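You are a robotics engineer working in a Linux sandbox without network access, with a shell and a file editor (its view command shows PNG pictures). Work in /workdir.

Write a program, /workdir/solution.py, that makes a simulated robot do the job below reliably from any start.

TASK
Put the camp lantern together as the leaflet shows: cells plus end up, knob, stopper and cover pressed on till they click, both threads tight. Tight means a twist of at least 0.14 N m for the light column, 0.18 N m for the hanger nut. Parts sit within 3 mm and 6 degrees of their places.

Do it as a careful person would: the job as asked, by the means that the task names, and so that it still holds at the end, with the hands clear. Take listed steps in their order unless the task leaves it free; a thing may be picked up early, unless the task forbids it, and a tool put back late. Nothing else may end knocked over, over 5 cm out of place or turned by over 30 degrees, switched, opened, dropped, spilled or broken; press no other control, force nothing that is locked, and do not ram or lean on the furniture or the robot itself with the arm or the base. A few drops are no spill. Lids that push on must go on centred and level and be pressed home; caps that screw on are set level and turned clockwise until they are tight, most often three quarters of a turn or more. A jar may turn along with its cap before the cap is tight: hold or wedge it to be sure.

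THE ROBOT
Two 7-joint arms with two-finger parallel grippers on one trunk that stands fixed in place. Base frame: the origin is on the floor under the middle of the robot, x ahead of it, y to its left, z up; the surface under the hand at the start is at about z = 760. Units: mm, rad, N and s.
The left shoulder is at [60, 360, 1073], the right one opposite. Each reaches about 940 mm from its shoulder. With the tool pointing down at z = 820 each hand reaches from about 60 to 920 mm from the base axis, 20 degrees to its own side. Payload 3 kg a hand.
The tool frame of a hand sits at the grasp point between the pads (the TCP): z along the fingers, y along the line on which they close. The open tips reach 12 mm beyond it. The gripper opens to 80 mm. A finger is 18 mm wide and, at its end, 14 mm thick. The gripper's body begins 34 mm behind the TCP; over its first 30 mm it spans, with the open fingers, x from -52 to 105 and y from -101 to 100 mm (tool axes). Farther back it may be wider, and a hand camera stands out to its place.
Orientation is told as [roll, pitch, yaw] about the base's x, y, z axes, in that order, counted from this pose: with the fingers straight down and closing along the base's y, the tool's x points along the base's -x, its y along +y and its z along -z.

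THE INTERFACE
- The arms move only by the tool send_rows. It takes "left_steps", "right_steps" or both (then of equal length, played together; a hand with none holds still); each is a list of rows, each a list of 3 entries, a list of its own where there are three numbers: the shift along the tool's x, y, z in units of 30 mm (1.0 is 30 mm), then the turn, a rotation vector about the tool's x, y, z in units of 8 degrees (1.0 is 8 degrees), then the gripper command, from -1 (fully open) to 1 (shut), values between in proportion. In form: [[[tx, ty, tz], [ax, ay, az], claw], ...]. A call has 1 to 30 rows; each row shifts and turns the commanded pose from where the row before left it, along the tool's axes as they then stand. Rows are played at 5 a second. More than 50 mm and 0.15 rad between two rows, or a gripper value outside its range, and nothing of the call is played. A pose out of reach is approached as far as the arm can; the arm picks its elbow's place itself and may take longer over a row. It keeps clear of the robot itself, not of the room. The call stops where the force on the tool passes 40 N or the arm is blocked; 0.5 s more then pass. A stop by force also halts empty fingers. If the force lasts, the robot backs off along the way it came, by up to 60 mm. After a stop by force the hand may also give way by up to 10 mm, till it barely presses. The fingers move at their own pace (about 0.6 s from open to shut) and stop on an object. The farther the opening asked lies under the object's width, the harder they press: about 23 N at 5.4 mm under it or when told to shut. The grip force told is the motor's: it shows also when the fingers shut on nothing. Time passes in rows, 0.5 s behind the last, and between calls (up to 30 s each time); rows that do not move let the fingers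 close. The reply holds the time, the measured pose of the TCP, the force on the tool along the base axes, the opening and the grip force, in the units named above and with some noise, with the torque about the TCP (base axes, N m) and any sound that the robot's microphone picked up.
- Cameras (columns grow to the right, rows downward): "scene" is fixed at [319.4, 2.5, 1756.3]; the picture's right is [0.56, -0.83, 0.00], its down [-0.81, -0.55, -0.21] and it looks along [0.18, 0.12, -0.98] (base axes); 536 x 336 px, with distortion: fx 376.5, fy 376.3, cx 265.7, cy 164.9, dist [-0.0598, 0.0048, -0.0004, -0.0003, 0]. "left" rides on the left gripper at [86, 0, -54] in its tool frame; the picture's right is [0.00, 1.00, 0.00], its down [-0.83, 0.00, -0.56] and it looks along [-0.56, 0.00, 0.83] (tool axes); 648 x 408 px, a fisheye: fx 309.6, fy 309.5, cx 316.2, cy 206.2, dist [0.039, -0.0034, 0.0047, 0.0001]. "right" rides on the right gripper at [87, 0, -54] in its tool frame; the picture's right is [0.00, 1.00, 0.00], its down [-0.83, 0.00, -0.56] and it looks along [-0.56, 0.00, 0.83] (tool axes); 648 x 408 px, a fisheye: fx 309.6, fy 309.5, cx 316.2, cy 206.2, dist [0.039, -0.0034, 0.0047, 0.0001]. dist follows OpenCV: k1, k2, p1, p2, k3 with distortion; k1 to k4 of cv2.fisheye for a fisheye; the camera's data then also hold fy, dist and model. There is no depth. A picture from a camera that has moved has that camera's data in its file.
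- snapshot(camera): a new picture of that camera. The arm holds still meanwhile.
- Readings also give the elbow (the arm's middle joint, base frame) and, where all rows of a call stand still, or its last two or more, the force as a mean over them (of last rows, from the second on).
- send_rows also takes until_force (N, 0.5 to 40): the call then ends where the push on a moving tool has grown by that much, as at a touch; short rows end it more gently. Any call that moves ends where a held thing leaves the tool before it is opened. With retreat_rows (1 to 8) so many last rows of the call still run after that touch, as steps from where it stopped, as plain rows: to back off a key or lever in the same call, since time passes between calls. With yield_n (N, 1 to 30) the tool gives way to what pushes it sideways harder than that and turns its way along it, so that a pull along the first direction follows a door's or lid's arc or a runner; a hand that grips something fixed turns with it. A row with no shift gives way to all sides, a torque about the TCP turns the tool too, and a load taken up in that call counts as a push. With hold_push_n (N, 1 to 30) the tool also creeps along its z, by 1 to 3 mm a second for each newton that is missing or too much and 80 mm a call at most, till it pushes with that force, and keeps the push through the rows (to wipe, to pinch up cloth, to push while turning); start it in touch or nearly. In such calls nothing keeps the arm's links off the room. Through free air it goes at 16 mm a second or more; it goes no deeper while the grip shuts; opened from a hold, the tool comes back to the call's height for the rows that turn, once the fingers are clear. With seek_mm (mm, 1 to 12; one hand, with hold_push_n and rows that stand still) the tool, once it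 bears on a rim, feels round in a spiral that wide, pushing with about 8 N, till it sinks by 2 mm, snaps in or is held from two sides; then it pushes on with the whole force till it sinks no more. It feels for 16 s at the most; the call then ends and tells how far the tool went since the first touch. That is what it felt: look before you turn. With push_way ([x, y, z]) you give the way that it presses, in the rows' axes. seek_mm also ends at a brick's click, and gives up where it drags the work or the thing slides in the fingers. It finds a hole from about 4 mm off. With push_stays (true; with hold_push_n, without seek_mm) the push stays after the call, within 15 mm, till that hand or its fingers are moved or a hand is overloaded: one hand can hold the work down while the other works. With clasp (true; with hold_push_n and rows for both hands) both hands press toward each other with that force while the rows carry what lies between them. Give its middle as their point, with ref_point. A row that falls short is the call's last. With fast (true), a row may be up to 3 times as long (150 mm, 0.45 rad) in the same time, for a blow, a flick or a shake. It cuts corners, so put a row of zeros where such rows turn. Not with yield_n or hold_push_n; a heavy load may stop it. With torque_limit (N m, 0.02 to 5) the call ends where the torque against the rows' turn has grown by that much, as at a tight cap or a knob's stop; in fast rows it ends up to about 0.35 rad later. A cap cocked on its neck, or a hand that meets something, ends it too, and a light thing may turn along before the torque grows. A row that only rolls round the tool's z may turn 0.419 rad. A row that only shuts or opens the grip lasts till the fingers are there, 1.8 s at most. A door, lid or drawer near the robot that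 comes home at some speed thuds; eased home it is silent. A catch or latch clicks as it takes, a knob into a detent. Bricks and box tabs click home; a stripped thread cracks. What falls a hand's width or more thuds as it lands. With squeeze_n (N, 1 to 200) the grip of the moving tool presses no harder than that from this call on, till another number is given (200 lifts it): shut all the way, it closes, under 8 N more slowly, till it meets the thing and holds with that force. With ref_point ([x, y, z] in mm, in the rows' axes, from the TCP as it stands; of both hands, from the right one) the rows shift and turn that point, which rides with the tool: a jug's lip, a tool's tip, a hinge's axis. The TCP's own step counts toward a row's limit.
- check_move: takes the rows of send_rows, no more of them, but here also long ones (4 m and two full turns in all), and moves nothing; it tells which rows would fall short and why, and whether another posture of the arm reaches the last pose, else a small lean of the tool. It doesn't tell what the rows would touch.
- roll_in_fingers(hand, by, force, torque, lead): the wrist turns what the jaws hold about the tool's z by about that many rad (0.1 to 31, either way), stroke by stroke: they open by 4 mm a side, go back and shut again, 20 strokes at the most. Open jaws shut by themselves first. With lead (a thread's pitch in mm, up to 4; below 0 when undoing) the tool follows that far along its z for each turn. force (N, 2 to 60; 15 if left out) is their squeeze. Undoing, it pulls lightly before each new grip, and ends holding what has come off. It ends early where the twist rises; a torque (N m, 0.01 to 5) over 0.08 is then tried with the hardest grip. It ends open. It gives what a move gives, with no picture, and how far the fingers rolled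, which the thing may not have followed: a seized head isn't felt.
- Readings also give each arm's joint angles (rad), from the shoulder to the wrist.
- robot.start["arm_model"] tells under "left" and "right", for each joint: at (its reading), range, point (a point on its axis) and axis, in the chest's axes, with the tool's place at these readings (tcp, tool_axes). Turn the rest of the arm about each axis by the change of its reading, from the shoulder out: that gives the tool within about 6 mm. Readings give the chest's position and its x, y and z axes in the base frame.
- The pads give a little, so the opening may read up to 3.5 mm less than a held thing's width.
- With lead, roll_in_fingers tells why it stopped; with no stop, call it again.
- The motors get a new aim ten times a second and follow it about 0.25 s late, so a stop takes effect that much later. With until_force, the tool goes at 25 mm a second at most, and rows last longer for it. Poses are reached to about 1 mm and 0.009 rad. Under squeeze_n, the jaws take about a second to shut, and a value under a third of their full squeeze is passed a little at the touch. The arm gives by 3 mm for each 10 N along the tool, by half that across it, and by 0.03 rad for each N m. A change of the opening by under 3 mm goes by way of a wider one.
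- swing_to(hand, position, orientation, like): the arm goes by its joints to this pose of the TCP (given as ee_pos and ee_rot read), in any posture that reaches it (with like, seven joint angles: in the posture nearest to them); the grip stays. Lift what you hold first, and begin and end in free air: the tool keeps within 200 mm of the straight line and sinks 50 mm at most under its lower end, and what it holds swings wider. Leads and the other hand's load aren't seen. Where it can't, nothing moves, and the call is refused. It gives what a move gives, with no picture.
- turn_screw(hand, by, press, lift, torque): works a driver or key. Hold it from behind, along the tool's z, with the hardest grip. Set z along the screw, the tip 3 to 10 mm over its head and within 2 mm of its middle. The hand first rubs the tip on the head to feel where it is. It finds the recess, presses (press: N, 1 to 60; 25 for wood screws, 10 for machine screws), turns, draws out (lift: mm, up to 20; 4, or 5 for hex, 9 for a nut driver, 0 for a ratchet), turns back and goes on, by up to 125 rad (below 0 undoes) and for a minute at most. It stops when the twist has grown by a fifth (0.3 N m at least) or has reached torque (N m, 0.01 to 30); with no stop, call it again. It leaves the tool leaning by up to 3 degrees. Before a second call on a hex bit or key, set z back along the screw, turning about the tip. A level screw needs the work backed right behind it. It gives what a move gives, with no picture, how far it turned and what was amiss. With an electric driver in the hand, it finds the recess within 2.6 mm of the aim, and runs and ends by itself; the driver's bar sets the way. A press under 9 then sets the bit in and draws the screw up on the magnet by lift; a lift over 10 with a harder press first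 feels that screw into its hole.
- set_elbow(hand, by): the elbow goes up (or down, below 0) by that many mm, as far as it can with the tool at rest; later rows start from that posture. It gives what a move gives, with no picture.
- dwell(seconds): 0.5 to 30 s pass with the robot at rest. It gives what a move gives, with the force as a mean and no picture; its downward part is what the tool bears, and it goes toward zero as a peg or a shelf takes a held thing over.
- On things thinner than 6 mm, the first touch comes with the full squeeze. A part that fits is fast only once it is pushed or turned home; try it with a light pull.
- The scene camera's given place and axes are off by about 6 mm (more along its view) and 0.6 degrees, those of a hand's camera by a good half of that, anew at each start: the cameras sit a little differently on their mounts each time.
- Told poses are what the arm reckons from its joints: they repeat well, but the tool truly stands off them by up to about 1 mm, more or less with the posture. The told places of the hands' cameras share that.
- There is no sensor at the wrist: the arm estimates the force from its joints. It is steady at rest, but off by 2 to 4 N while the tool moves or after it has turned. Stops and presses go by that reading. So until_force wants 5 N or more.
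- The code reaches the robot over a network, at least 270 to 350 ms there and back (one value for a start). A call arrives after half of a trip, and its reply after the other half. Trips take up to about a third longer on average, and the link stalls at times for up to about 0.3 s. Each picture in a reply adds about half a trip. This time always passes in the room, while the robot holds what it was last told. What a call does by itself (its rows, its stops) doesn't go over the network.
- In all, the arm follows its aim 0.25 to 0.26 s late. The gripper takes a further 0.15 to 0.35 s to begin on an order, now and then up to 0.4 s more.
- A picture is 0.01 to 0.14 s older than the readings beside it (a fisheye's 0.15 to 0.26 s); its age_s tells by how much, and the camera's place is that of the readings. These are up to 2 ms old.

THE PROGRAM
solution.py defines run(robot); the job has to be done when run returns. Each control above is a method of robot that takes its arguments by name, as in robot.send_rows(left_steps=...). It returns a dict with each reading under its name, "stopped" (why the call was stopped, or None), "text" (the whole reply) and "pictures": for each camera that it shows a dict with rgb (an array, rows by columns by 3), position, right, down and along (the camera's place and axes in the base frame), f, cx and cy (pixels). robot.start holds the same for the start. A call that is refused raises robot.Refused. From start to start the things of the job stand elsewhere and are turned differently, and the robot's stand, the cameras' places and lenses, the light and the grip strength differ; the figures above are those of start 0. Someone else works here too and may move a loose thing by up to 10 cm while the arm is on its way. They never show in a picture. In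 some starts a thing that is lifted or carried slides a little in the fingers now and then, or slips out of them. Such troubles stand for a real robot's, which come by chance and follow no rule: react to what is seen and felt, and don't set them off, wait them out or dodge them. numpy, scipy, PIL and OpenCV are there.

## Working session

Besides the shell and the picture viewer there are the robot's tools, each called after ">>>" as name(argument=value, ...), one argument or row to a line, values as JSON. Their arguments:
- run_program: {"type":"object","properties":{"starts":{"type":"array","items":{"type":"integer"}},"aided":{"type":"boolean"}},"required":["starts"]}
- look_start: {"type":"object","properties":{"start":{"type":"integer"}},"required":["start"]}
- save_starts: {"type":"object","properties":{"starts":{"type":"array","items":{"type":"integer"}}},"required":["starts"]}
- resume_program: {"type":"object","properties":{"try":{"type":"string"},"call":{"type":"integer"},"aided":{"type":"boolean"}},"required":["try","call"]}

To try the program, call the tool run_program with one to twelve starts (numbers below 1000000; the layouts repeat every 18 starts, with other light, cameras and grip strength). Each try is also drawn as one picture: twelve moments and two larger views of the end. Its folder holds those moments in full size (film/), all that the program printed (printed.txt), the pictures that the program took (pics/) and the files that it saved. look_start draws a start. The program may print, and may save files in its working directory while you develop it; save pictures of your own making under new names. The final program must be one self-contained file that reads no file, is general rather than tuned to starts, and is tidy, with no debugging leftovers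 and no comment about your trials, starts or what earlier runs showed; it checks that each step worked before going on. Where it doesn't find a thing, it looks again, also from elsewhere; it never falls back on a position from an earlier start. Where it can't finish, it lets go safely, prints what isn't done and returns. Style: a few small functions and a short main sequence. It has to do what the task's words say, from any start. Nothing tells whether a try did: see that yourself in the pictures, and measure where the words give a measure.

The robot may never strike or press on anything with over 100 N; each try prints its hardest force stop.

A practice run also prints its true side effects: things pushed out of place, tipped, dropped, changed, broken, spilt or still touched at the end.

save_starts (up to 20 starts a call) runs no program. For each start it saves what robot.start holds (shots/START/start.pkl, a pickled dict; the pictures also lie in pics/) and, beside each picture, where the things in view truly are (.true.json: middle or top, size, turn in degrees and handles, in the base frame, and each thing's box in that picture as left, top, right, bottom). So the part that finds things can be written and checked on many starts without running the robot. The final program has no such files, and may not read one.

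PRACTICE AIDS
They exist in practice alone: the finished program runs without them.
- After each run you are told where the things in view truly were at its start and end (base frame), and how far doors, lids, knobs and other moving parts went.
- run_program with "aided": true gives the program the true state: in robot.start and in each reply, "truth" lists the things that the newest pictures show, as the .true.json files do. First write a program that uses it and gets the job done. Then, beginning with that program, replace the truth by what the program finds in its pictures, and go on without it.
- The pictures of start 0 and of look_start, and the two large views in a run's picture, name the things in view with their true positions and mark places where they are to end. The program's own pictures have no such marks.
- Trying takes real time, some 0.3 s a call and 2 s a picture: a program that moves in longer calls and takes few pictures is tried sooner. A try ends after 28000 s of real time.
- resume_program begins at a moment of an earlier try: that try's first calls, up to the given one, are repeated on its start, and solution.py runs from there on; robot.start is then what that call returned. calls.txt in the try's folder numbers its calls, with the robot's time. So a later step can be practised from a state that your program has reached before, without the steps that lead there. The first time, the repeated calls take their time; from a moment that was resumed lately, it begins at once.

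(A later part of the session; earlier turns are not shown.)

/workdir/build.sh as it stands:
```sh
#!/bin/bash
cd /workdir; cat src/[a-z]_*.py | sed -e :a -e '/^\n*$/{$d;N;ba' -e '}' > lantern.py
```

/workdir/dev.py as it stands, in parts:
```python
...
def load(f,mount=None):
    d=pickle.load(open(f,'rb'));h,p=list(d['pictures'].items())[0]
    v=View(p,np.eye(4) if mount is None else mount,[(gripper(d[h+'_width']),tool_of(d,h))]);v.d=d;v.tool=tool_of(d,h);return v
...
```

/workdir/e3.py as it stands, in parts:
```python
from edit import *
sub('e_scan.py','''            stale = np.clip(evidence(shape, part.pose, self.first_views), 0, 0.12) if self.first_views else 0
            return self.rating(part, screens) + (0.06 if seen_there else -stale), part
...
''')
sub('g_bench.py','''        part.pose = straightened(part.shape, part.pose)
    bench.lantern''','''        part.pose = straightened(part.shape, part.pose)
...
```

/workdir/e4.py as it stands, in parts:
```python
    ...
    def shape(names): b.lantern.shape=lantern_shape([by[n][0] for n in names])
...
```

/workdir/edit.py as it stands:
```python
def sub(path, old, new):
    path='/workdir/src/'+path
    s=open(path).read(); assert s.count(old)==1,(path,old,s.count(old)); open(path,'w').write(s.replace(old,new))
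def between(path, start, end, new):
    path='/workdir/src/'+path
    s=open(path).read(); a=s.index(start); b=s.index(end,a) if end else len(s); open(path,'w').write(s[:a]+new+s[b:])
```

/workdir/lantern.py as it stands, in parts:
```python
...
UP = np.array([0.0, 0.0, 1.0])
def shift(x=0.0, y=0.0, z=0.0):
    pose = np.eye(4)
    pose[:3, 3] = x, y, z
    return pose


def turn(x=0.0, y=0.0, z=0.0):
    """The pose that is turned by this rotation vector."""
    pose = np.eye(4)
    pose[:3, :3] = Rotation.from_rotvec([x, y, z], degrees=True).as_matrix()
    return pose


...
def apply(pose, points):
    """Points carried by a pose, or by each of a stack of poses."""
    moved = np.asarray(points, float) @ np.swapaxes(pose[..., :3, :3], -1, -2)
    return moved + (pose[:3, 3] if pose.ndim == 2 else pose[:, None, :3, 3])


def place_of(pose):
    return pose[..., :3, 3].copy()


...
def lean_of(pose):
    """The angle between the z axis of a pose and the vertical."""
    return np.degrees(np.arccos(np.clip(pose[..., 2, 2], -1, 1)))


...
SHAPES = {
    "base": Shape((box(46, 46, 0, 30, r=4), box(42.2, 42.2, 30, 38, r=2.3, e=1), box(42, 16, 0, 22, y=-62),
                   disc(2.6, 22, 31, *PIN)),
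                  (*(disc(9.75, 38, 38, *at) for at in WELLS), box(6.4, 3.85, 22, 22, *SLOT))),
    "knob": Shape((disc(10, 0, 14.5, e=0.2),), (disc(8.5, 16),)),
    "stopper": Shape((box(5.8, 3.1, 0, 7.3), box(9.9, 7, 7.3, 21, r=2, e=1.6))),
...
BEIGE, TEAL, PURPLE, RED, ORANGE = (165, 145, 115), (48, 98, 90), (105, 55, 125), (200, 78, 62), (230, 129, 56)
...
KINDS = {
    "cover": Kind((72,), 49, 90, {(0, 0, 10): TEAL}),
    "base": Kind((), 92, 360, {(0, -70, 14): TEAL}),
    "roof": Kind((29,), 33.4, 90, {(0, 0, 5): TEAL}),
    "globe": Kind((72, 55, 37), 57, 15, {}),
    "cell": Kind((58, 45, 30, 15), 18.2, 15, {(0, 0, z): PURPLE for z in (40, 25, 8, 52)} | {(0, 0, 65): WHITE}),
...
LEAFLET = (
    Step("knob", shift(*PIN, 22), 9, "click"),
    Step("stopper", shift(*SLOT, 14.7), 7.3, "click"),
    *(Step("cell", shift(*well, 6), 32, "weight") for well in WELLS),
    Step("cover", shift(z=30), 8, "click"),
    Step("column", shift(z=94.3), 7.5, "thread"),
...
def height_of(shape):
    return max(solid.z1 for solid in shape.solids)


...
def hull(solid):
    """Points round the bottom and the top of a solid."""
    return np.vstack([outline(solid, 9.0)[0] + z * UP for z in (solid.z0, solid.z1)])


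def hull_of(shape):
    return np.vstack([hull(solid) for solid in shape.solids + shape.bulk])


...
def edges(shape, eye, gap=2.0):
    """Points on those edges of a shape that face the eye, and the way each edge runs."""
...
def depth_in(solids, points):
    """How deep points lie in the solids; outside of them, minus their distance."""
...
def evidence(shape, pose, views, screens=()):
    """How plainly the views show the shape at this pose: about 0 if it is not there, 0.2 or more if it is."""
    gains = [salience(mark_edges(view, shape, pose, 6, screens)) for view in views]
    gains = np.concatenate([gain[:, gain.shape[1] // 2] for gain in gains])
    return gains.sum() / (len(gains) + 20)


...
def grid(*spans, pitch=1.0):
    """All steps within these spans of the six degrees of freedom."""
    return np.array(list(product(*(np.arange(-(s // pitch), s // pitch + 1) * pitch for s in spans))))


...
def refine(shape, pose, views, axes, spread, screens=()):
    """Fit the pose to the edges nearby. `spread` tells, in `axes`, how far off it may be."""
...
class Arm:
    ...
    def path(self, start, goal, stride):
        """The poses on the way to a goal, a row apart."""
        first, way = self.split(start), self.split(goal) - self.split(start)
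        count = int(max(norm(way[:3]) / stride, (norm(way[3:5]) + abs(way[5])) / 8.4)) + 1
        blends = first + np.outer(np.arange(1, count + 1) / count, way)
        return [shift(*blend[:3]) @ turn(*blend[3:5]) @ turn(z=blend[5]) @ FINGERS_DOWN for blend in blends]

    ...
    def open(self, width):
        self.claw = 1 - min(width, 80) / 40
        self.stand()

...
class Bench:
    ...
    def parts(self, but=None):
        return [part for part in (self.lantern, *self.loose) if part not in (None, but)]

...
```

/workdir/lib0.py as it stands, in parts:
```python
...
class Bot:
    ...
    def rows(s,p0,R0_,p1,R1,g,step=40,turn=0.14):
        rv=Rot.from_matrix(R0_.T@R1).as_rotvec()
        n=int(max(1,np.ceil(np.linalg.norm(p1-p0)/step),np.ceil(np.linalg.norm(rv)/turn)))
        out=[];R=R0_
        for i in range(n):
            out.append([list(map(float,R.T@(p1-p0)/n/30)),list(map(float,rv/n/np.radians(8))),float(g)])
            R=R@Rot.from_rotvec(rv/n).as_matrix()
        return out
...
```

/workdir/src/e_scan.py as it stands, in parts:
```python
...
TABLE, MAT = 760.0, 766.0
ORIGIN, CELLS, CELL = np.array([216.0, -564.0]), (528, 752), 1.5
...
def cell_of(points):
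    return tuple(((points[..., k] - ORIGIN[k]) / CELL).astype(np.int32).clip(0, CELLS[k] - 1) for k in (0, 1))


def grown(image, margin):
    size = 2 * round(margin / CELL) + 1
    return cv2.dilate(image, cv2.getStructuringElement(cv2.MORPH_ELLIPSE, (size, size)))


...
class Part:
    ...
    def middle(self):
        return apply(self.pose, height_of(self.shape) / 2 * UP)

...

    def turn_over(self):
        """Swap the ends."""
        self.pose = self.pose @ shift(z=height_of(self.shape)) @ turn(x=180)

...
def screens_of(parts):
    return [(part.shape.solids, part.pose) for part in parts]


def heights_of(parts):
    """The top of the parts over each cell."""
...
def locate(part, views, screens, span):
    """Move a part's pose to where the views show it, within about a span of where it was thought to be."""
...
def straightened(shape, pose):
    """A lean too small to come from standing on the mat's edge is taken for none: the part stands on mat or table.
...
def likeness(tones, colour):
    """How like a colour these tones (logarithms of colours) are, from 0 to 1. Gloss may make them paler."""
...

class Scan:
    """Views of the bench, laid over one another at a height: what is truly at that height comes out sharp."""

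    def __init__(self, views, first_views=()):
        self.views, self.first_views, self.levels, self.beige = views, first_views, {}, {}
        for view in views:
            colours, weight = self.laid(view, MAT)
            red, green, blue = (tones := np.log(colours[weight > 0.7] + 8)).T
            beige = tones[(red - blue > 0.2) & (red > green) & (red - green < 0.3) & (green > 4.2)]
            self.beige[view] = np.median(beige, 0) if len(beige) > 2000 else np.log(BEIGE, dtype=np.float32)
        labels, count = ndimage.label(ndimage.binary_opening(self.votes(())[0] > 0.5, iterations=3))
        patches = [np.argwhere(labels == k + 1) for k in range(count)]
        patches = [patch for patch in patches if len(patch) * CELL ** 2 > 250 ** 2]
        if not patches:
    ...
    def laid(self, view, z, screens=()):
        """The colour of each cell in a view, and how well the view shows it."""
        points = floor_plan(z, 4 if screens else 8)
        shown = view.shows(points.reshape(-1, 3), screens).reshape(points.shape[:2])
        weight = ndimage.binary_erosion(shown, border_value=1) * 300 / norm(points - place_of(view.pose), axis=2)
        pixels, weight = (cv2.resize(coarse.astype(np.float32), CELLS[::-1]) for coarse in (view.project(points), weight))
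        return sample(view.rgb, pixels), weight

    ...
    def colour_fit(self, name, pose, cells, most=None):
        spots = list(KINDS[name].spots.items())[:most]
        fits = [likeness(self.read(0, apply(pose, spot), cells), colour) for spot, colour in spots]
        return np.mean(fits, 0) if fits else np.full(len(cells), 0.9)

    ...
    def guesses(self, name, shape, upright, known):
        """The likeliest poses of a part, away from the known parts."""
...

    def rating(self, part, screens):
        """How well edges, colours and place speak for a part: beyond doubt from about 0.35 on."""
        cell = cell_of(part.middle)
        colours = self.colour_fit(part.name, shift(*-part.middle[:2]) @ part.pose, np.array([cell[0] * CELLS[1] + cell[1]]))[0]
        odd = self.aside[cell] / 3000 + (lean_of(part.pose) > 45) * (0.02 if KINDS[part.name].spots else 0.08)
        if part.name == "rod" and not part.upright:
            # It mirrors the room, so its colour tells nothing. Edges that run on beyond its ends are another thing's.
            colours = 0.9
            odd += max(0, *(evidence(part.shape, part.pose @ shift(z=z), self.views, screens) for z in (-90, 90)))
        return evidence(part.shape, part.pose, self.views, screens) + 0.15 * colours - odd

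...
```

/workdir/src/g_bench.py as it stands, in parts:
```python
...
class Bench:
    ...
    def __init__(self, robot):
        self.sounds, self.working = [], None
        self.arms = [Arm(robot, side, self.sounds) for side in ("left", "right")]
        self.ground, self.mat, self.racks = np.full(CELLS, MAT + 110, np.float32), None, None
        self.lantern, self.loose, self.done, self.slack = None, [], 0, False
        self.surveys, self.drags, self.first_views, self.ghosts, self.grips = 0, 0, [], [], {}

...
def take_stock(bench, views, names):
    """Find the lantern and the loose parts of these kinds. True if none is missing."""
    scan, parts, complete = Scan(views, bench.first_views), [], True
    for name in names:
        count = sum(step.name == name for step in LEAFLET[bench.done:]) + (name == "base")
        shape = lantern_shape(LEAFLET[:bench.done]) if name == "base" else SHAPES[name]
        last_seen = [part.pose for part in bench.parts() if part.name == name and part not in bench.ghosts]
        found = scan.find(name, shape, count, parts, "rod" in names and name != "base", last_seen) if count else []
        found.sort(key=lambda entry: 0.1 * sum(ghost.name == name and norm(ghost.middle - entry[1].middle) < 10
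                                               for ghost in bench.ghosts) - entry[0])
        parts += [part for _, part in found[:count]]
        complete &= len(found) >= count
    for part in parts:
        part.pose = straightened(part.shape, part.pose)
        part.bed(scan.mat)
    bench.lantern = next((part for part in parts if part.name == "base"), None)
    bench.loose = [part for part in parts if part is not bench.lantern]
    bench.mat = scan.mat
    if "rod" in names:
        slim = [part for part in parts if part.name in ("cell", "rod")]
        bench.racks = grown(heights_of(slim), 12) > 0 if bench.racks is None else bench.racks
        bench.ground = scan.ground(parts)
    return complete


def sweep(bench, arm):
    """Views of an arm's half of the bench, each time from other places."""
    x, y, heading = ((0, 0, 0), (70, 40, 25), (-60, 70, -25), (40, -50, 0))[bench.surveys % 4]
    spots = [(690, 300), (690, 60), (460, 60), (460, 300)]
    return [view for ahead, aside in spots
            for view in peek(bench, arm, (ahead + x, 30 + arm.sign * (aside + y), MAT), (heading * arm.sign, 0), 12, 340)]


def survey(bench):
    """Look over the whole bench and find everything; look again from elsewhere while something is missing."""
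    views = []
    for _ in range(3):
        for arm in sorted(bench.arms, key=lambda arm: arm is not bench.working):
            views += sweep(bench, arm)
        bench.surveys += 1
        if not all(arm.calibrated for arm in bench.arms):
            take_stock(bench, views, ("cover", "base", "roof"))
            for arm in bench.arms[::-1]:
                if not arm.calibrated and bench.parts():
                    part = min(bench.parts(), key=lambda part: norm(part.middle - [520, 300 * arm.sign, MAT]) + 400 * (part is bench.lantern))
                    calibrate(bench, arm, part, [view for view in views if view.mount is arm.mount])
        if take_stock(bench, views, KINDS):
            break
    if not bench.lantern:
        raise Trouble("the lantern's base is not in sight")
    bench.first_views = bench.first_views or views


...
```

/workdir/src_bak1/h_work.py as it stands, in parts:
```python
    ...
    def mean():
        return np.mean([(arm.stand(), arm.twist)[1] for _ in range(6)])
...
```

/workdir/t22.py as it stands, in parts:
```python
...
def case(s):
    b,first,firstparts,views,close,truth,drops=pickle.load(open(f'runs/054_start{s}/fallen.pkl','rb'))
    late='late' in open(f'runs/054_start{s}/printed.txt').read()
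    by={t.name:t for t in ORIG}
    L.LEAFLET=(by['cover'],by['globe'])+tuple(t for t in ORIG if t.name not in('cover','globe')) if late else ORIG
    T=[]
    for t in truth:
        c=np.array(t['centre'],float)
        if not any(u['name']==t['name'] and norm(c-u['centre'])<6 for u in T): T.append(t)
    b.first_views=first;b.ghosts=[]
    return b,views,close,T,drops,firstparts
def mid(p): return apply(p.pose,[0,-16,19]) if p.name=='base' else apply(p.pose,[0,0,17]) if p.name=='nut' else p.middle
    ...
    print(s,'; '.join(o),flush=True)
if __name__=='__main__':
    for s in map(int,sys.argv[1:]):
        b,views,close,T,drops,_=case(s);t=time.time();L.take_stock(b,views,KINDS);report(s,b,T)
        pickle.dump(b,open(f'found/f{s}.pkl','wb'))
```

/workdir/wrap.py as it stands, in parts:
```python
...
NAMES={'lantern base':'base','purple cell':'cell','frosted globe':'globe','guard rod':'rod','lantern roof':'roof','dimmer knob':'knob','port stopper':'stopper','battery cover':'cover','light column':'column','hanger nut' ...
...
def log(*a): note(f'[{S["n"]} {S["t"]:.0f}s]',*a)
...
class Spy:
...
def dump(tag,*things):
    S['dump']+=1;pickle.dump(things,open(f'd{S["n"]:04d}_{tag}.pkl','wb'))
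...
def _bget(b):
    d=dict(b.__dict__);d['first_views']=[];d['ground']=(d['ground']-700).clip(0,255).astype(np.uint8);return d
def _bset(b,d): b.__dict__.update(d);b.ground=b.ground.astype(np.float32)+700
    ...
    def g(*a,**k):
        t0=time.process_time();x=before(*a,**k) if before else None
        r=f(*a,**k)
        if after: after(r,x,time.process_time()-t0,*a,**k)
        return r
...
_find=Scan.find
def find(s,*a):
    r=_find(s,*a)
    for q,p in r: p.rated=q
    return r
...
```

```bash
cd /workdir; cat > /tmp/p1.py <<'E'
import sys; sys.path.insert(0,'/workdir')
from edit import *
sub('e_scan.py','''class Scan:
    """Views of the bench, laid over one another at a height: what is truly at that height comes out sharp."""

    def __init__(self, views, first_views=()):
        self.views, self.first_views, self.levels, self.beige = views, first_views, {}, {}
''','''def cast(view, points):
    """The cells of the mat before which points stand in a view, as columns and rows."""
    eye = place_of(view.pose)
    return np.transpose(cell_of(eye + (points - eye) * (eye[2] - MAT) / np.maximum(eye[2] - points[:, 2:], 20))[::-1]).copy()


def covered(view, screens):
    """Which cells of the mat are hidden from a view."""
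    mask = np.zeros(CELLS, np.uint8)
    for solids, pose in screens:
        for solid in solids:
            cv2.fillConvexPoly(mask, cv2.convexHull(cast(view, apply(pose, hull(solid)))), 1)
    return grown(mask, 1.5) > 0


def sharpness(colours):
    roots = np.sqrt(cv2.GaussianBlur(colours, None, 0.5) + 4)
    return np.sqrt(cv2.transform(cv2.Sobel(roots, -1, 0, 1) ** 2 + cv2.Sobel(roots, -1, 1, 0) ** 2, np.ones((1, 3))))


def probes(shape):
    """Points throughout a shape, and points in a layer round it."""
    radius, half = max(solid.a for solid in shape.solids), height_of(shape) / 2
    pitch = max(4, (radius ** 2 * half / 10) ** (1 / 3))
    points = grid(radius + 5 + pitch, radius + 5 + pitch, half + 5 + pitch, pitch=pitch) + half * UP
    depth = depth_in(shape.solids, points)
    layer = points[(depth < -3) & (depth > -3 - pitch)]
    return points[depth > 0.4], layer[::len(layer) // 150 + 1]


@lru_cache(maxsize=None)
def scatter(count, length, angle):
    """Poses strewn about the origin, the first of them right at it."""
    steps = np.random.default_rng(0).normal(size=(count, 6)) * np.repeat([length, angle], 3)
    return np.array([np.eye(4), *map(nudge, steps)])


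# The first survey's views, and the parts as they stood then.
Record = namedtuple("Record", "views screens")
# Parts that are told by their colour wherever they fall, and how widely the attitudes that they fall into vary.
VIVID, TUMBLE = {"cell": PURPLE, "cover": TEAL, "roof": TEAL}, {"cell": 90, "column": 90, "rod": 90, "cover": 15, "roof": 15}


class Scan:
    """Views of the bench, laid over one another at a height: what is truly at that height comes out sharp."""

    def __init__(self, views, first):
        self.views, self.first, self.levels, self.beige = views, first, {}, {}
''')
between('e_scan.py','    def rating(self, part, screens):','', '''    def signs(self, view, name, known):
        """For each cell of the mat, from -1 to 1: whether the view shows a part of this kind before it.
        The sign is the part's colour, or else edges that the first survey did not show from the same place."""
        colours, weight = self.laid(view, MAT)
        hidden = covered(view, screens_of(known))
        if name in VIVID:
            tones = np.log(colours + 8) - self.beige[view] + np.log(BEIGE, dtype=np.float32)
            signs = (6 * likeness(tones.reshape(-1, 3), VIVID[name]).reshape(CELLS) - 1).clip(-1, 1)
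            alike = [part for part in known if VIVID[name] in KINDS[part.name].spots.values() or part.name == "base"]
            return (weight > 0.1) * np.where(hidden, signs.clip(0) * ~covered(view, screens_of(alike)), signs)
        for old in self.first.views:
            if norm(place_of(old.pose - view.pose)) < 8:
                then, old_weight = self.laid(old, MAT)
                then = grown(sharpness(then), 1.5)
                for part in known:
                    points = edges(part.shape, apply(inv(part.pose), place_of(view.pose)))[0]
                    for cell in cast(view, apply(part.pose, points)).tolist():
                        cv2.circle(then, cell, 2, 99, -1)
                signs = cv2.morphologyEx((sharpness(colours) - 1.2 * then).clip(0, 6) / 3 - 1, cv2.MORPH_CLOSE, np.ones((3, 3)))
                trust = np.where(signs > 0, 1 - 0.6 * (hidden | covered(old, self.first.screens)), (2 - then / 6).clip(0, 1) * ~hidden)
                return (np.minimum(weight, old_weight) > 0.1) * trust * signs
        return np.zeros(CELLS)

    def cloud(self, name, known):
        """How far the views agree on such signs, in cubes of two cells from the table up."""
        cloud = np.zeros((66, CELLS[0] // 2, CELLS[1] // 2), np.float32)
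        for view in self.views:
            signs = cv2.resize(self.signs(view, name, known).astype(np.float32), cloud.shape[:0:-1], interpolation=cv2.INTER_AREA)
            eye = place_of(view.pose)
            row, column = (eye[:2] - ORIGIN) / (2 * CELL) - 0.5
            for k, layer in enumerate(cloud):
                scale = (eye[2] - TABLE - 2 * CELL * k) / (eye[2] - MAT)
                layer += cv2.warpAffine(signs, np.c_[scale * np.eye(2), (1 - scale) * np.array([column, row])], signs.shape[::-1])
        return np.tanh(cloud / 2)

    def sightings(self, name, shape, known):
        """Poses of a fallen part, however it lies or leans, and how well each fills the cloud of signs."""
        cloud, corner = self.cloud(name, known), np.r_[ORIGIN + CELL, TABLE]
        (inner, layer), rim, middle = probes(shape), hull_of(shape._replace(bulk=()))[::3], shift(z=height_of(shape) / 2)
        floor, tops, tumble = np.where(self.mat, MAT, TABLE), heights_of(known), TUMBLE.get(name, 0)

        def fill(poses):
            cubes = (apply(poses, np.vstack([inner, layer])) - corner) / (2 * CELL)
            signs = ndimage.map_coordinates(cloud, cubes.T[[2, 0, 1]], order=1, mode="nearest")
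            points = apply(poses, rim)
            cells, heights = cell_of(points), points[..., 2]
            sunk, aloft = (floor[cells] - heights).max(1), (heights - np.maximum(floor, tops)[cells]).min(1)
            inside = (tops[cell_of(apply(poses, inner))] > apply(poses, inner)[..., 2] + 3).mean(1) * (name != "cover")
            return (signs[:len(inner)].mean(0) - 0.7 * signs[len(inner):].clip(0).mean(0) - 0.03 * sunk.clip(0) - 0.008 * aloft.clip(0)
                    - 0.4 * inside - 0.1 * abs(np.sin(np.radians(2 * lean_of(poses)))))

        density, found = ndimage.uniform_filter(cloud.clip(0), 3), []
        peaks = np.argwhere((density > 0.25) & (density == ndimage.maximum_filter(density, 9)))
        tips = np.vstack([scatter(100, 0, tumble) @ turn(z=spin) for spin in range(0, 90, 15)] + [scatter(600, 0, tumble)])
        for seed in corner + 2 * CELL * peaks[np.argsort(-density[tuple(peaks.T)])][:200, [1, 2, 0]]:
            if len(found) < 8 and all(depth_in(shape.solids, apply(inv(pose), seed)) < -15 for _, pose in found):
                poses = np.vstack([shift(*seed) @ tips @ shift(*-point) for point in inner[::len(inner) // 12 + 1]])
                for size in (4, 4, 3, 2, 1, 1):
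                    poses = poses[fill(poses).argmax()] @ middle @ scatter(400, size, size * bool(tumble)) @ inv(middle)
                found.append((fill(poses).max(), poses[fill(poses).argmax()]))
        return sorted(found, key=lambda entry: -entry[0])

    def rating(self, part, screens):
        """How well edges, colours and place speak for a part: beyond doubt from about 0.35 on."""
        cell = cell_of(part.middle)
        colours = self.colour_fit(part.name, shift(*-part.middle[:2]) @ part.pose, np.array([cell[0] * CELLS[1] + cell[1]]))[0]
        odd = self.aside[cell] / 3000 + (lean_of(part.pose) > 45) * (0.02 if KINDS[part.name].spots else 0.08)
        if part.name == "rod" and not part.upright:
            # It mirrors the room, so its colour tells nothing. Edges that run on beyond its ends are another thing's.
            colours = 0.9
            odd += max(0, *(evidence(part.shape, part.pose @ shift(z=z), self.views, screens) for z in (-90, 90)))
        return evidence(part.shape, part.pose, self.views, screens) + 0.15 * colours - odd

    def find(self, name, shape, count, known, may_lie, last_seen):
        """Rated candidates for the parts of a kind, best first. Where one was last seen it is likelier to be;
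        what looked the same at the first survey and was taken for no part then is less likely to be one."""
        screens = screens_of(known)

        def rate(pose, seen_there=False):
            part = Part(name, shape, locate(Part(name, shape, pose), self.views, screens, 3 + KINDS[name].width / 25))
            rating = self.rating(part, screens)
            if self.first.views and rating < 0.35 and not seen_there:
                rating -= np.clip(evidence(shape, part.pose, self.first.views), 0, 0.12)
            return rating + 0.06 * seen_there, part

        rated = [rate(pose, True) for pose in last_seen]
        for upright in (True, False)[:1 + may_lie]:
            poses = self.guesses(name, shape, upright, known)
            others = sorted(poses[count:], key=lambda pose: -self.rating(Part(name, shape, pose), screens))
            rated += [rate(pose) for pose in poses[:count] + others[:3]]
            found = []
            for rating, part in sorted(rated, key=lambda entry: -entry[0]):
                if rating > 0.2 and all(depth_in(shape.solids, apply(inv(p.pose), part.middle)) < -4 for _, p in found):
                    found.append((rating, part))
            if len(found) >= count and found[count - 1][0] > 0.33 and name not in ("stopper", "knob"):
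                break
        return found
''')
E
python3 /tmp/p1.py; ./build.sh; cat > t26.py <<'E'
from t22 import *
def setup(s):
    b,views,close,T,drops,fp=case(s);f=pickle.load(open(f'found/f{s}.pkl','rb'));scan=Scan(views,Record(b.first_views,screens_of(fp)))
    good=[p for p in f.parts() if p.rated>.25 and min([norm(mid(p)-t['centre']) for t in T if NAMES[t['name']]==p.name]+[99])<7]
    want=[t for t in T if t['centre'][2]>700 and 'base' not in t['name'] and not any(x.name==NAMES[t['name']] for x in L.LEAFLET[:b.done]) and (t['tilt']>13 or not any(p.name==NAMES[t['name']] and norm(mid(p)-t['centre'])<7 for p in good))]
    good+=[p for p in [b.lantern] if not any(g.name=='base' for g in good)]
    return b,scan,close,want,good
if __name__=='__main__':
  for s in map(int,sys.argv[1:]):
    b,scan,close,want,good=setup(s);keep=[]
    for n in sorted({NAMES[t['name']] for t in want}-{'base','globe'}):
        t0=time.time();known=[p for p in good if p.name!=n or lean_of(p.pose)<13 and min(norm(mid(p)-t['centre']) for t in want)>8]
        r=scan.sightings(n,SHAPES[n],known);o=[];hit=set();t1=time.time()-t0
        for q,p in r:
            m=mid(Part(n,SHAPES[n],p));t=min(want,key=lambda t:norm(m-t['centre'])+20*(NAMES[t['name']]!=n));e=norm(m-t['centre'])
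            if q<.2: continue
            P=Part(n,SHAPES[n],locate(Part(n,SHAPES[n],p),scan.views,screens_of(known),4));ev=evidence(P.shape,P.pose,scan.views,screens_of(known))
            if e<16 and NAMES[t['name']]==n: hit.add(id(t));o.append(f'*{q:.2f} e{e:.0f}>{norm(mid(P)-t["centre"]):.0f} l{lean_of(p):.0f}>{lean_of(P.pose):.0f}/{t["tilt"]} v{ev:.2f};');keep.append((n,p,P.pose,t,known))
            elif min(norm(m-t['centre']) for t in want)>60: o.append(f'{q:.2f}'+str(np.int_(m).tolist()).replace(' ','')+f'v{ev:.2f}')
        print(s,n,' '.join(o),*['MISS%s'%np.int_(t['centre']) for t in want if NAMES[t['name']]==n and id(t) not in hit],'%.0fs'%t1,flush=True)
    pickle.dump(keep,open(f'found/k{s}.pkl','wb'))
E
cat > par.sh <<'E'
export OMP_NUM_THREADS=1 OPENBLAS_NUM_THREADS=1; (python3 $1 67 68 69 70 71 > o1.txt 2>&1 & python3 $1 72 73 75 76 80 81 > o2.txt 2>&1; wait); cat o1.txt o2.txt | cut -c1-${2:-220}
E
bash par.sh t26.py
```

```text
67 nut *0.30 e7>1 l0>3/0 v0.29; 5s
67 rod *0.78 e8>5 l90>90/90 v0.16; *0.64 e5>3 l91>89/90 v0.21; *0.22 e10>17 l2>3/0 v0.22; 5s
68 rod *0.83 e5>4 l92>91/90 v0.20; *0.76 e5>1 l84>87/90 v0.14; *0.26 e5>1 l3>0/0 v0.28; 4s
69 cell *0.69 e4>1 l90>91/90 v0.18; MISS[598 130 775] MISS[628  77 775] MISS[717 103 774] 1s
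69 cover *0.39 e6>9 l15>16/30 v0.08; 5s
69 nut  MISS[ 355 -164  777] 5s
69 stopper  MISS[643  32 810] 4s
70 column  MISS[548   3 786] 3s
70 rod *0.80 e6>3 l90>90/90 v0.19; 4s
71 nut  MISS[632 -28 783] 5s
71 rod *0.64 e3>4 l89>89/90 v0.18; *0.54 e7>2 l1>0/0 v0.27; 4s
Traceback (most recent call last):
  File "/workdir/t26.py", line 13, in <module>
    r=scan.sightings(n,SHAPES[n],known);o=[];hit=set();t1=time.time()-t0
  File "/workdir/lantern.py", line 879, in sightings
    poses = np.vstack([shift(*seed) @ tips @ shift(*-point) for point in inner[::len(inner) // 12 + 1]])
ValueError: need at least one array to concatenate
72 rod *0.76 e6>3 l85>88/90 v0.18; 4s
72 stopper *0.35 e6>4 l0>16/90 v0.22; 5s
73 cell *0.82 e6>1 l90>88/90 v0.20; MISS[646 192 775] MISS[654 275 785] 5s
73 cover *0.43 e8>13 l47>45/0 v0.08; 6s
73 stopper *0.53 e10>3 l0>10/90 v0.18; 4s
75 cell *0.77 e3>6 l93>112/74 v0.19; 2s
75 rod *0.81 e7>1 l87>89/90 v0.23; *0.78 e9>2 l83>89/90 v0.15; *0.73 e3>3 l91>89/90 v0.17; 4s
Traceback (most recent call last):
  File "/workdir/t26.py", line 13, in <module>
    r=scan.sightings(n,SHAPES[n],known);o=[];hit=set();t1=time.time()-t0
  File "/workdir/lantern.py", line 879, in sightings
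    poses = np.vstack([shift(*seed) @ tips @ shift(*-point) for point in inner[::len(inner) // 12 + 1]])
ValueError: need at least one array to concatenate
```

```bash
cd /workdir; python3 -c "
from edit import *
sub('e_scan.py','pitch = max(4, (radius ** 2 * half / 10) ** (1 / 3))','pitch = np.clip((radius ** 2 * half / 10) ** (1 / 3), 4, max(4, half / 1.5))')"; ./build.sh; cat > t27.py <<'E'
from t26 import *
out=[]
for s,n,pt in ((69,'cell',(650,100)),(73,'cell',(654,245)),(70,'column',(548,3))):
    b,scan,close,want,good=setup(s);known=[p for p in good if p.name!=n or lean_of(p.pose)<13 and min(norm(mid(p)-t['centre']) for t in want)>8]
    print(s,[(round(float(q),2),np.int_(Part(n,SHAPES[n],p).middle).tolist(),int(lean_of(p))) for q,p in scan.sightings(n,SHAPES[n],known)],[p.name for p in known])
    i,j=cell_of(np.array(pt,float));sl=np.s_[i-80:i+80,j-80:j+80]
    out.append(np.hstack([scan.laid(v,MAT)[0][sl][...,::-1] for v in scan.views]))
    out.append(np.hstack([np.dstack([scan.signs(v,n,known)[sl]*127+128]*3) for v in scan.views]))
cv2.imwrite('v/a.png',np.vstack(out).clip(0,255).astype(np.uint8))
E
python3 t27.py
```

```text
69 [(0.69, [688, 112, 774], 90)] ['roof', 'globe', 'knob', 'column', 'rod', 'rod', 'rod', 'rod', 'base']
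73 [(0.82, [719, 168, 780], 89), (0.24, [670, 273, 791], 53), (-0.17, [669, 61, 825], 45), (-0.19, [662, 63, 823], 28), (-0.58, [643, 87, 908], 145), (-0.62, [667, -8, 886], 108), (-1.16, [607, 307, 955], 0), (-1.21, [494, 308, 932], 148)] ['base', 'roof', 'cell', 'stopper', 'knob', 'column', 'rod', 'rod', 'rod', 'rod']
70 [(0.57, [532, 9, 780], 102), (0.39, [647, -278, 779], 97), (0.02, [547, -91, 874], 1), (0.0, [661, -7, 810], 90), (-0.63, [682, -155, 782], 89), (-0.9, [602, -294, 926], 170), (-0.95, [559, -39, 947], 116), (-0.98, [550, 196, 968], 178)] ['base', 'cover', 'roof', 'globe', 'cell', 'cell', 'cell', 'cell', 'stopper', 'knob', 'nut', 'rod', 'rod', 'rod']
```

View /workdir/v/a.png

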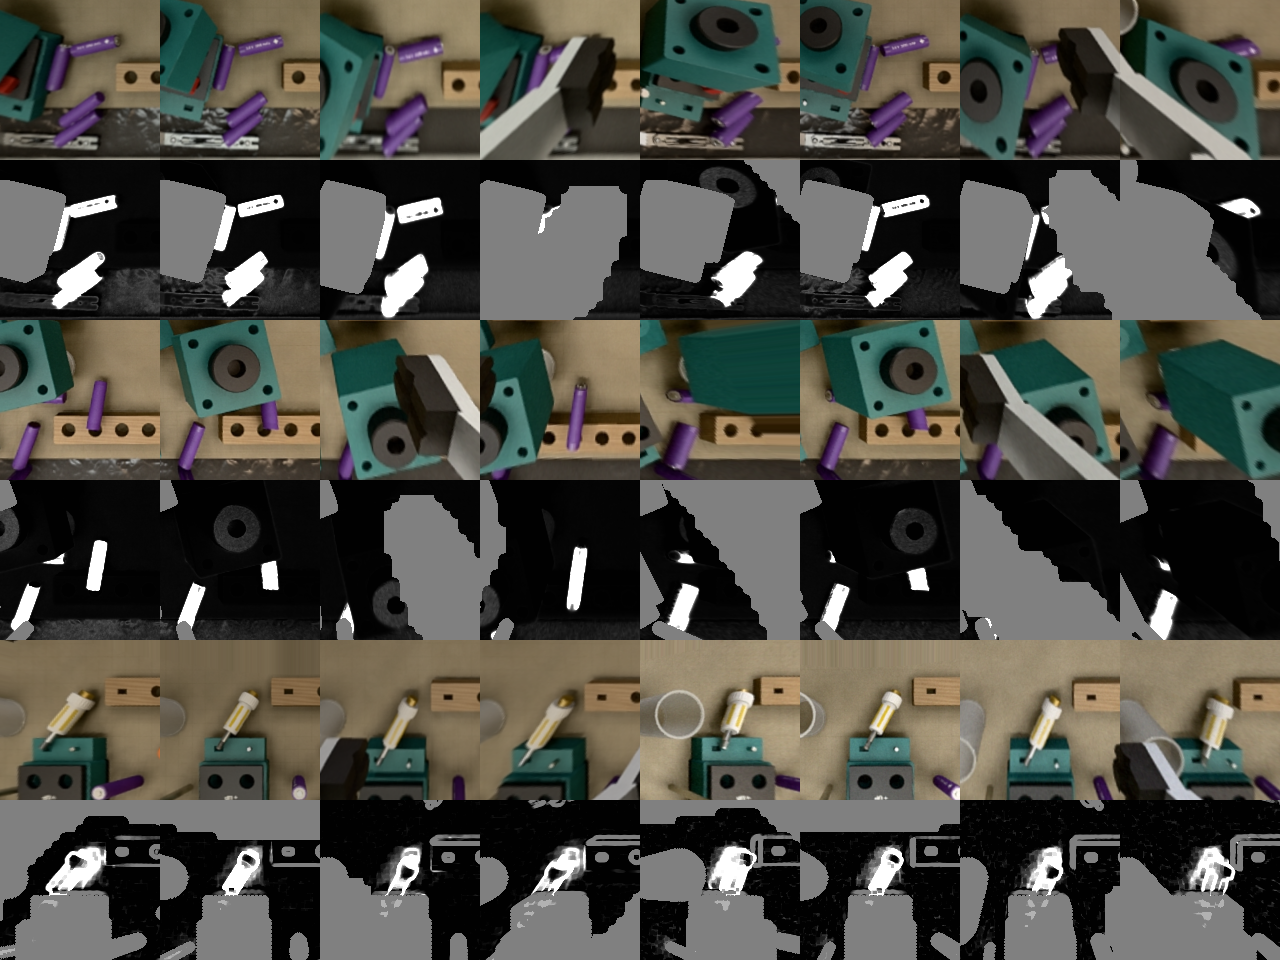

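```bash
cd /workdir; cat > /tmp/p2.py <<'E'
import sys; sys.path.insert(0,'/workdir')
from edit import *
sub('e_scan.py','''        peaks = np.argwhere((density > 0.25) & (density == ndimage.maximum_filter(density, 9)))
''','''        peaks = np.argwhere((density > 0.25) & (density == ndimage.maximum_filter(density, 7)))
''')
sub('e_scan.py','[:200, [1, 2, 0]]:','[:, [1, 2, 0]]:')
sub('e_scan.py','clip(-1, 1)\n            alike','clip(-0.7, 1)\n            alike')
sub('e_scan.py','''            alike = [part for part in known if VIVID[name] in KINDS[part.name].spots.values() or part.name == "base"]
            return (weight > 0.1) * np.where(hidden, signs.clip(0) * ~covered(view, screens_of(alike)), signs)''','''            return (weight > 0.1) * ~hidden * signs''')
sub('e_scan.py','''        return sorted(found, key=lambda entry: -entry[0])

    def rating''','''        return sorted((entry for entry in found if entry[0] > 0.15), key=lambda entry: -entry[0])

    def rating''')
between('e_scan.py','    def find(self, name','','''    def find(self, name, shape, count, known, may_lie, last_seen):
        """Rated candidates for the parts of a kind, best first. Where one was last seen it is likelier to be;
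        what looked the same at the first survey and was taken for no part then is less likely to be one."""
        screens, rated, sightings = screens_of(known), [], []

        def rate(pose, seen_there=False):
            part = Part(name, shape, locate(Part(name, shape, pose), self.views, screens, 3 + KINDS[name].width / 25))
            rating = self.rating(part, screens)
            if self.first.views and rating < 0.35 and not seen_there:
                rating -= np.clip(evidence(shape, part.pose, self.first.views), 0, 0.12)
            rated.append((rating + 0.06 * seen_there, part))

        def guess(upright):
            poses = self.guesses(name, shape, upright, known)
            for pose in poses[:count] + sorted(poses[count:], key=lambda pose: -self.rating(Part(name, shape, pose), screens))[:3]:
                rate(pose)

        def best(least):
            found, bonus = [], lambda part: max([0] + [fill / 4 for fill, pose in sightings if part.is_at(pose, 16)])
            for rating, part in sorted(((rating + bonus(part), part) for rating, part in rated), key=lambda entry: -entry[0]):
                if rating > least and all(depth_in(shape.solids, apply(inv(p.pose), part.middle)) < -4 for _, p in found):
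                    found.append((rating, part))
            return found

        def in_doubt():
            return may_lie and (len(best(0.33)) < count or name in ("stopper", "knob"))

        for pose in last_seen:
            rate(pose, True)
        guess(True)
        if in_doubt() and name != "globe":
            sure = [part for _, part in best(0.33)] * (count > 1)
            sightings += self.sightings(name, shape, known + sure)[:count - len(sure) + 2]
            for (_, pose), end in product(sightings, (np.eye(4), shift(z=70) @ turn(x=180))[:1 + (name == "column")]):
                rate(pose @ end)
        if in_doubt() or may_lie and name == "nut" and sightings:
            guess(False)
        return best(0.2)
''')
sub('e_scan.py','''    def turn_over(self):''','''    def is_at(self, pose, slack):
        return norm(apply(pose, height_of(self.shape) / 2 * UP) - self.middle) < slack

    def turn_over(self):''')
sub('g_bench.py','self.surveys, self.drags, self.first_views, self.ghosts, self.grips = 0, 0, [], [], {}','self.first, self.drags, self.ghosts, self.grips = Record([], []), 0, [], {}')
sub('g_bench.py','Scan(views, bench.first_views)','Scan(views, bench.first)')
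sub('g_bench.py','ghost.name == name and norm(ghost.middle - entry[1].middle) < 10','ghost.name == name and ghost.is_at(entry[1].pose, 10)')
sub('g_bench.py','''def sweep(bench, arm):
    """Views of an arm's half of the bench, each time from other places."""
    x, y, heading = ((0, 0, 0), (70, 40, 25), (-60, 70, -25), (40, -50, 0))[bench.surveys % 4]
''','''def sweep(bench, arm, x, y, heading):
    """Views of an arm's half of the bench, from places that are shifted and turned by so much."""
''')
sub('g_bench.py','''    for _ in range(3):
        for arm in sorted(bench.arms, key=lambda arm: arm is not bench.working):
            views += sweep(bench, arm)
        bench.surveys += 1
''','''    for offsets in ((0, 0, 0), (70, 40, 25), (-60, 70, -25)):
        for arm in sorted(bench.arms, key=lambda arm: arm is not bench.working):
            views += sweep(bench, arm, *offsets)
''')
sub('g_bench.py','''    bench.first_views = bench.first_views or views
''','''    if not bench.first.views:
        bench.first = Record(views, screens_of(bench.parts()))
''')
E
python3 /tmp/p2.py; ./build.sh; sed -i "s/d\['first_views'\]=\[\]/d['first']=Record([],[])/" wrap.py; sed -i "s/b.first_views=first;/b.first_views=first;b.first=Record(first,screens_of(firstparts));/" t22.py
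sed -i "s/^def find(s,\*a):/def find(s,*a):/" wrap.py
cat > t28.py <<'E'
from dev import *
import wrap,re
rows=[]
for f in sorted(glob.glob(sys.argv[1])):
    b,p,vs=pickle.load(open(f,'rb'));scr=screens_of(b.parts(but=p));sh=p.shape
    if p.name=='stopper': continue
    pose=straightened(sh,locate(p,vs,scr,7.5));spread = [3, 3, 3, 1, 1, 3] if lean_of(pose) > 0.5 else [3, 3, 0.25, 0.02, 0.02, 3]
    r=refine(sh,pose,vs,shift(*apply(pose,height_of(sh)/2*UP)),spread,scr)
    rows.append((p.name,evidence(sh,r.pose,vs,scr),r.support,min(evidence(sh,r.pose,[v],scr) for v in vs),f[5:22]))
for n in KINDS:
    r=sorted([x for x in rows if x[0]==n],key=lambda x:x[2])
    if r: print(n,len(r),' | '.join('%.2f s%.2f m%.2f %s'%(*x[1:4],x[4][9:]) for x in r[:4]),'med %.2f s%.2f'%(np.median([x[1] for x in r]),np.median([x[2] for x in r])))
E
export OMP_NUM_THREADS=1; (python3 t28.py 'runs/052*/d*measure*' > o3.txt & python3 t28.py 'runs/054_start7[09]/d*measure*' > o4.txt; wait); cat o3.txt o4.txt; bash par.sh t22.py 420
```

```text
cover 12 0.20 s0.50 m0.03 66/d0244 | 0.32 s0.76 m0.31 61/d0356 | 0.31 s0.80 m0.30 54/d0296 | 0.33 s0.81 m0.32 65/d0239 med 0.34 s0.83
roof 10 0.28 s0.71 m0.27 66/d0546 | 0.28 s0.75 m0.26 61/d0627 | 0.27 s0.76 m0.24 59/d0557 | 0.29 s0.77 m0.28 58/d0515 med 0.29 s0.79
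globe 17 0.06 s0.17 m0.04 55/d0392 | 0.21 s0.62 m0.19 61/d0475 | 0.23 s0.69 m0.21 58/d0352 | 0.26 s0.70 m0.25 63/d0376 med 0.28 s0.75
cell 49 0.11 s0.36 m0.08 57/d0232 | 0.19 s0.56 m0.17 61/d0298 | 0.23 s0.63 m0.20 65/d0128 | 0.21 s0.63 m0.19 54/d0211 med 0.25 s0.72
knob 13 0.15 s0.46 m0.03 62/d0057 | 0.23 s0.72 m0.20 66/d0071 | 0.22 s0.74 m0.20 61/d0057 | 0.23 s0.77 m0.20 64/d0057 med 0.24 s0.80
column 16 0.25 s0.72 m0.23 54/d0324 | 0.23 s0.76 m0.22 58/d0265 | 0.24 s0.77 m0.22 61/d0385 | 0.24 s0.77 m0.24 54/d0106 med 0.26 s0.79
nut 9 0.23 s0.62 m0.18 66/d0577 | 0.30 s0.72 m0.26 64/d0534 | 0.24 s0.73 m0.21 58/d0544 | 0.28 s0.74 m0.23 61/d0655 med 0.28 s0.75
rod 43 0.09 s0.31 m0.07 74/d0592 | 0.22 s0.61 m0.19 54/d0489 | 0.23 s0.63 m0.19 65/d0388 | 0.25 s0.63 m0.20 66/d0462 med 0.28 s0.73
cover 2 0.03 s0.07 m0.02 70/d0057 | 0.38 s0.90 m0.37 79/d0057 med 0.21 s0.48
roof 2 0.07 s0.22 m0.06 79/d0127 | 0.31 s0.85 m0.30 70/d0093 med 0.19 s0.54
globe 2 0.10 s0.36 m0.07 79/d0101 | 0.28 s0.81 m0.24 70/d0106 med 0.19 s0.59
column 2 0.09 s0.33 m0.08 79/d0149 | 0.27 s0.85 m0.25 70/d0119 med 0.18 s0.59
nut 2 0.08 s0.28 m0.07 79/d0090 | 0.27 s0.72 m0.23 70/d0067 med 0.18 s0.50
rod 6 0.13 s0.41 m0.12 79/d0160 | 0.14 s0.46 m0.11 79/d0138 | 0.15 s0.47 m0.13 79/d0112 | 0.30 s0.77 m0.28 70/d0080 med 0.23 s0.62
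67 rod[714, -53, 765] t90 e4 l89 r0.34; MISS rod[686, 2, 897] t0; rod[579, -227, 771] t90 e4 l90 r0.40; MISS nut[477, -134, 796] t0; FALSE nut[313, 386, 791] l90 r0.42; FALSE rod[585, -223, 776] l91 r0.35
68 MISS rod[654, -20, 897] t0; rod[593, -175, 771] t90 e3 l91 r0.44; rod[622, -325, 765] t90 e2 l87 r0.34; FALSE rod[586, -152, 807] l160 r0.24
69 cell[598, 130, 775] t90 e3 l85 r0.39; cell[628, 77, 775] t90 e1 l90 r0.36; cell[691, 109, 775] t90 e2 l91 r0.40; MISS cell[717, 103, 774] t80; roof[508, -273, 778] t5 e1 l5 r0.45; MISS stopper[643, 32, 810] t93; MISS cover[583, 3, 829] t30; MISS nut[355, -164, 777] t0; FALSE cover[584, 14, 829] l40 r0.31; FALSE nut[372, -168, 779] l84 r0.36
70 rod[650, -271, 771] t90 e3 l90 r0.37; cover[544, 384, 799] t4 e1 l4 r0.47; MISS column[548, 3, 786] t79; FALSE column[530, 13, 783] l94 r0.32
71 MISS rod[662, -129, 771] t90; rod[686, -168, 824] t0 e2 l0 r0.55; roof[614, -46, 795] t22 e4 l14 r0.43; MISS nut[632, -28, 783] t0; FALSE nut[662, -153, 783] l0 r0.21; FALSE rod[576, -65, 771] l89 r0.35
72 rod[582, -211, 771] t90 e2 l88 r0.37; stopper[377, 145, 776] t90 e5 l17 r0.46; MISS nut[59, 190, 60] t90
73 MISS cell[646, 192, 775] t90; cell[717, 170, 775] t90 e1 l88 r0.48; cell[654, 275, 785] t110 e2 l112 r0.36; MISS globe[603, 209, 803] t0; stopper[569, 4, 773] t90 e4 l0 r0.54; MISS cover[593, 191, 833] t0; MISS nut[1038, -597, 14] t88; FALSE cover[596, 194, 805] l10 r0.34; FALSE globe[598, 210, 812] l0 r0.31; FALSE nut[599, 200, 859] l0 r0.22
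75 cell[727, 102, 778] t74 e7 l112 r0.49; rod[548, -40, 771] t90 e1 l89 r0.38; rod[593, -84, 771] t90 e2 l91 r0.42; rod[763, -89, 765] t90 e3 l91 r0.33; MISS roof[444, 88, 778] t180; stopper[528, -77, 773] t90 e4 l0 r0.39; FALSE roof[442, 86, 787] l4 r0.32
76 cell[659, 211, 775] t90 e1 l90 r0.46; cell[754, 191, 774] t99 e4 l85 r0.37; nut[531, -84, 776] t127 e8 l116 r0.50
80 globe[522, 152, 803] t0 e6 l7 r0.25; MISS cover[531, 161, 833] t0; MISS nut[503, -86, 796] t0; FALSE cover[534, 153, 813] l88 r0.37; FALSE nut[323, -187, 779] l93 r0.23
81 cell[769, 190, 772] t96 e2 l85 r0.47; cell[576, -202, 775] t90 e1 l90 r0.48
```

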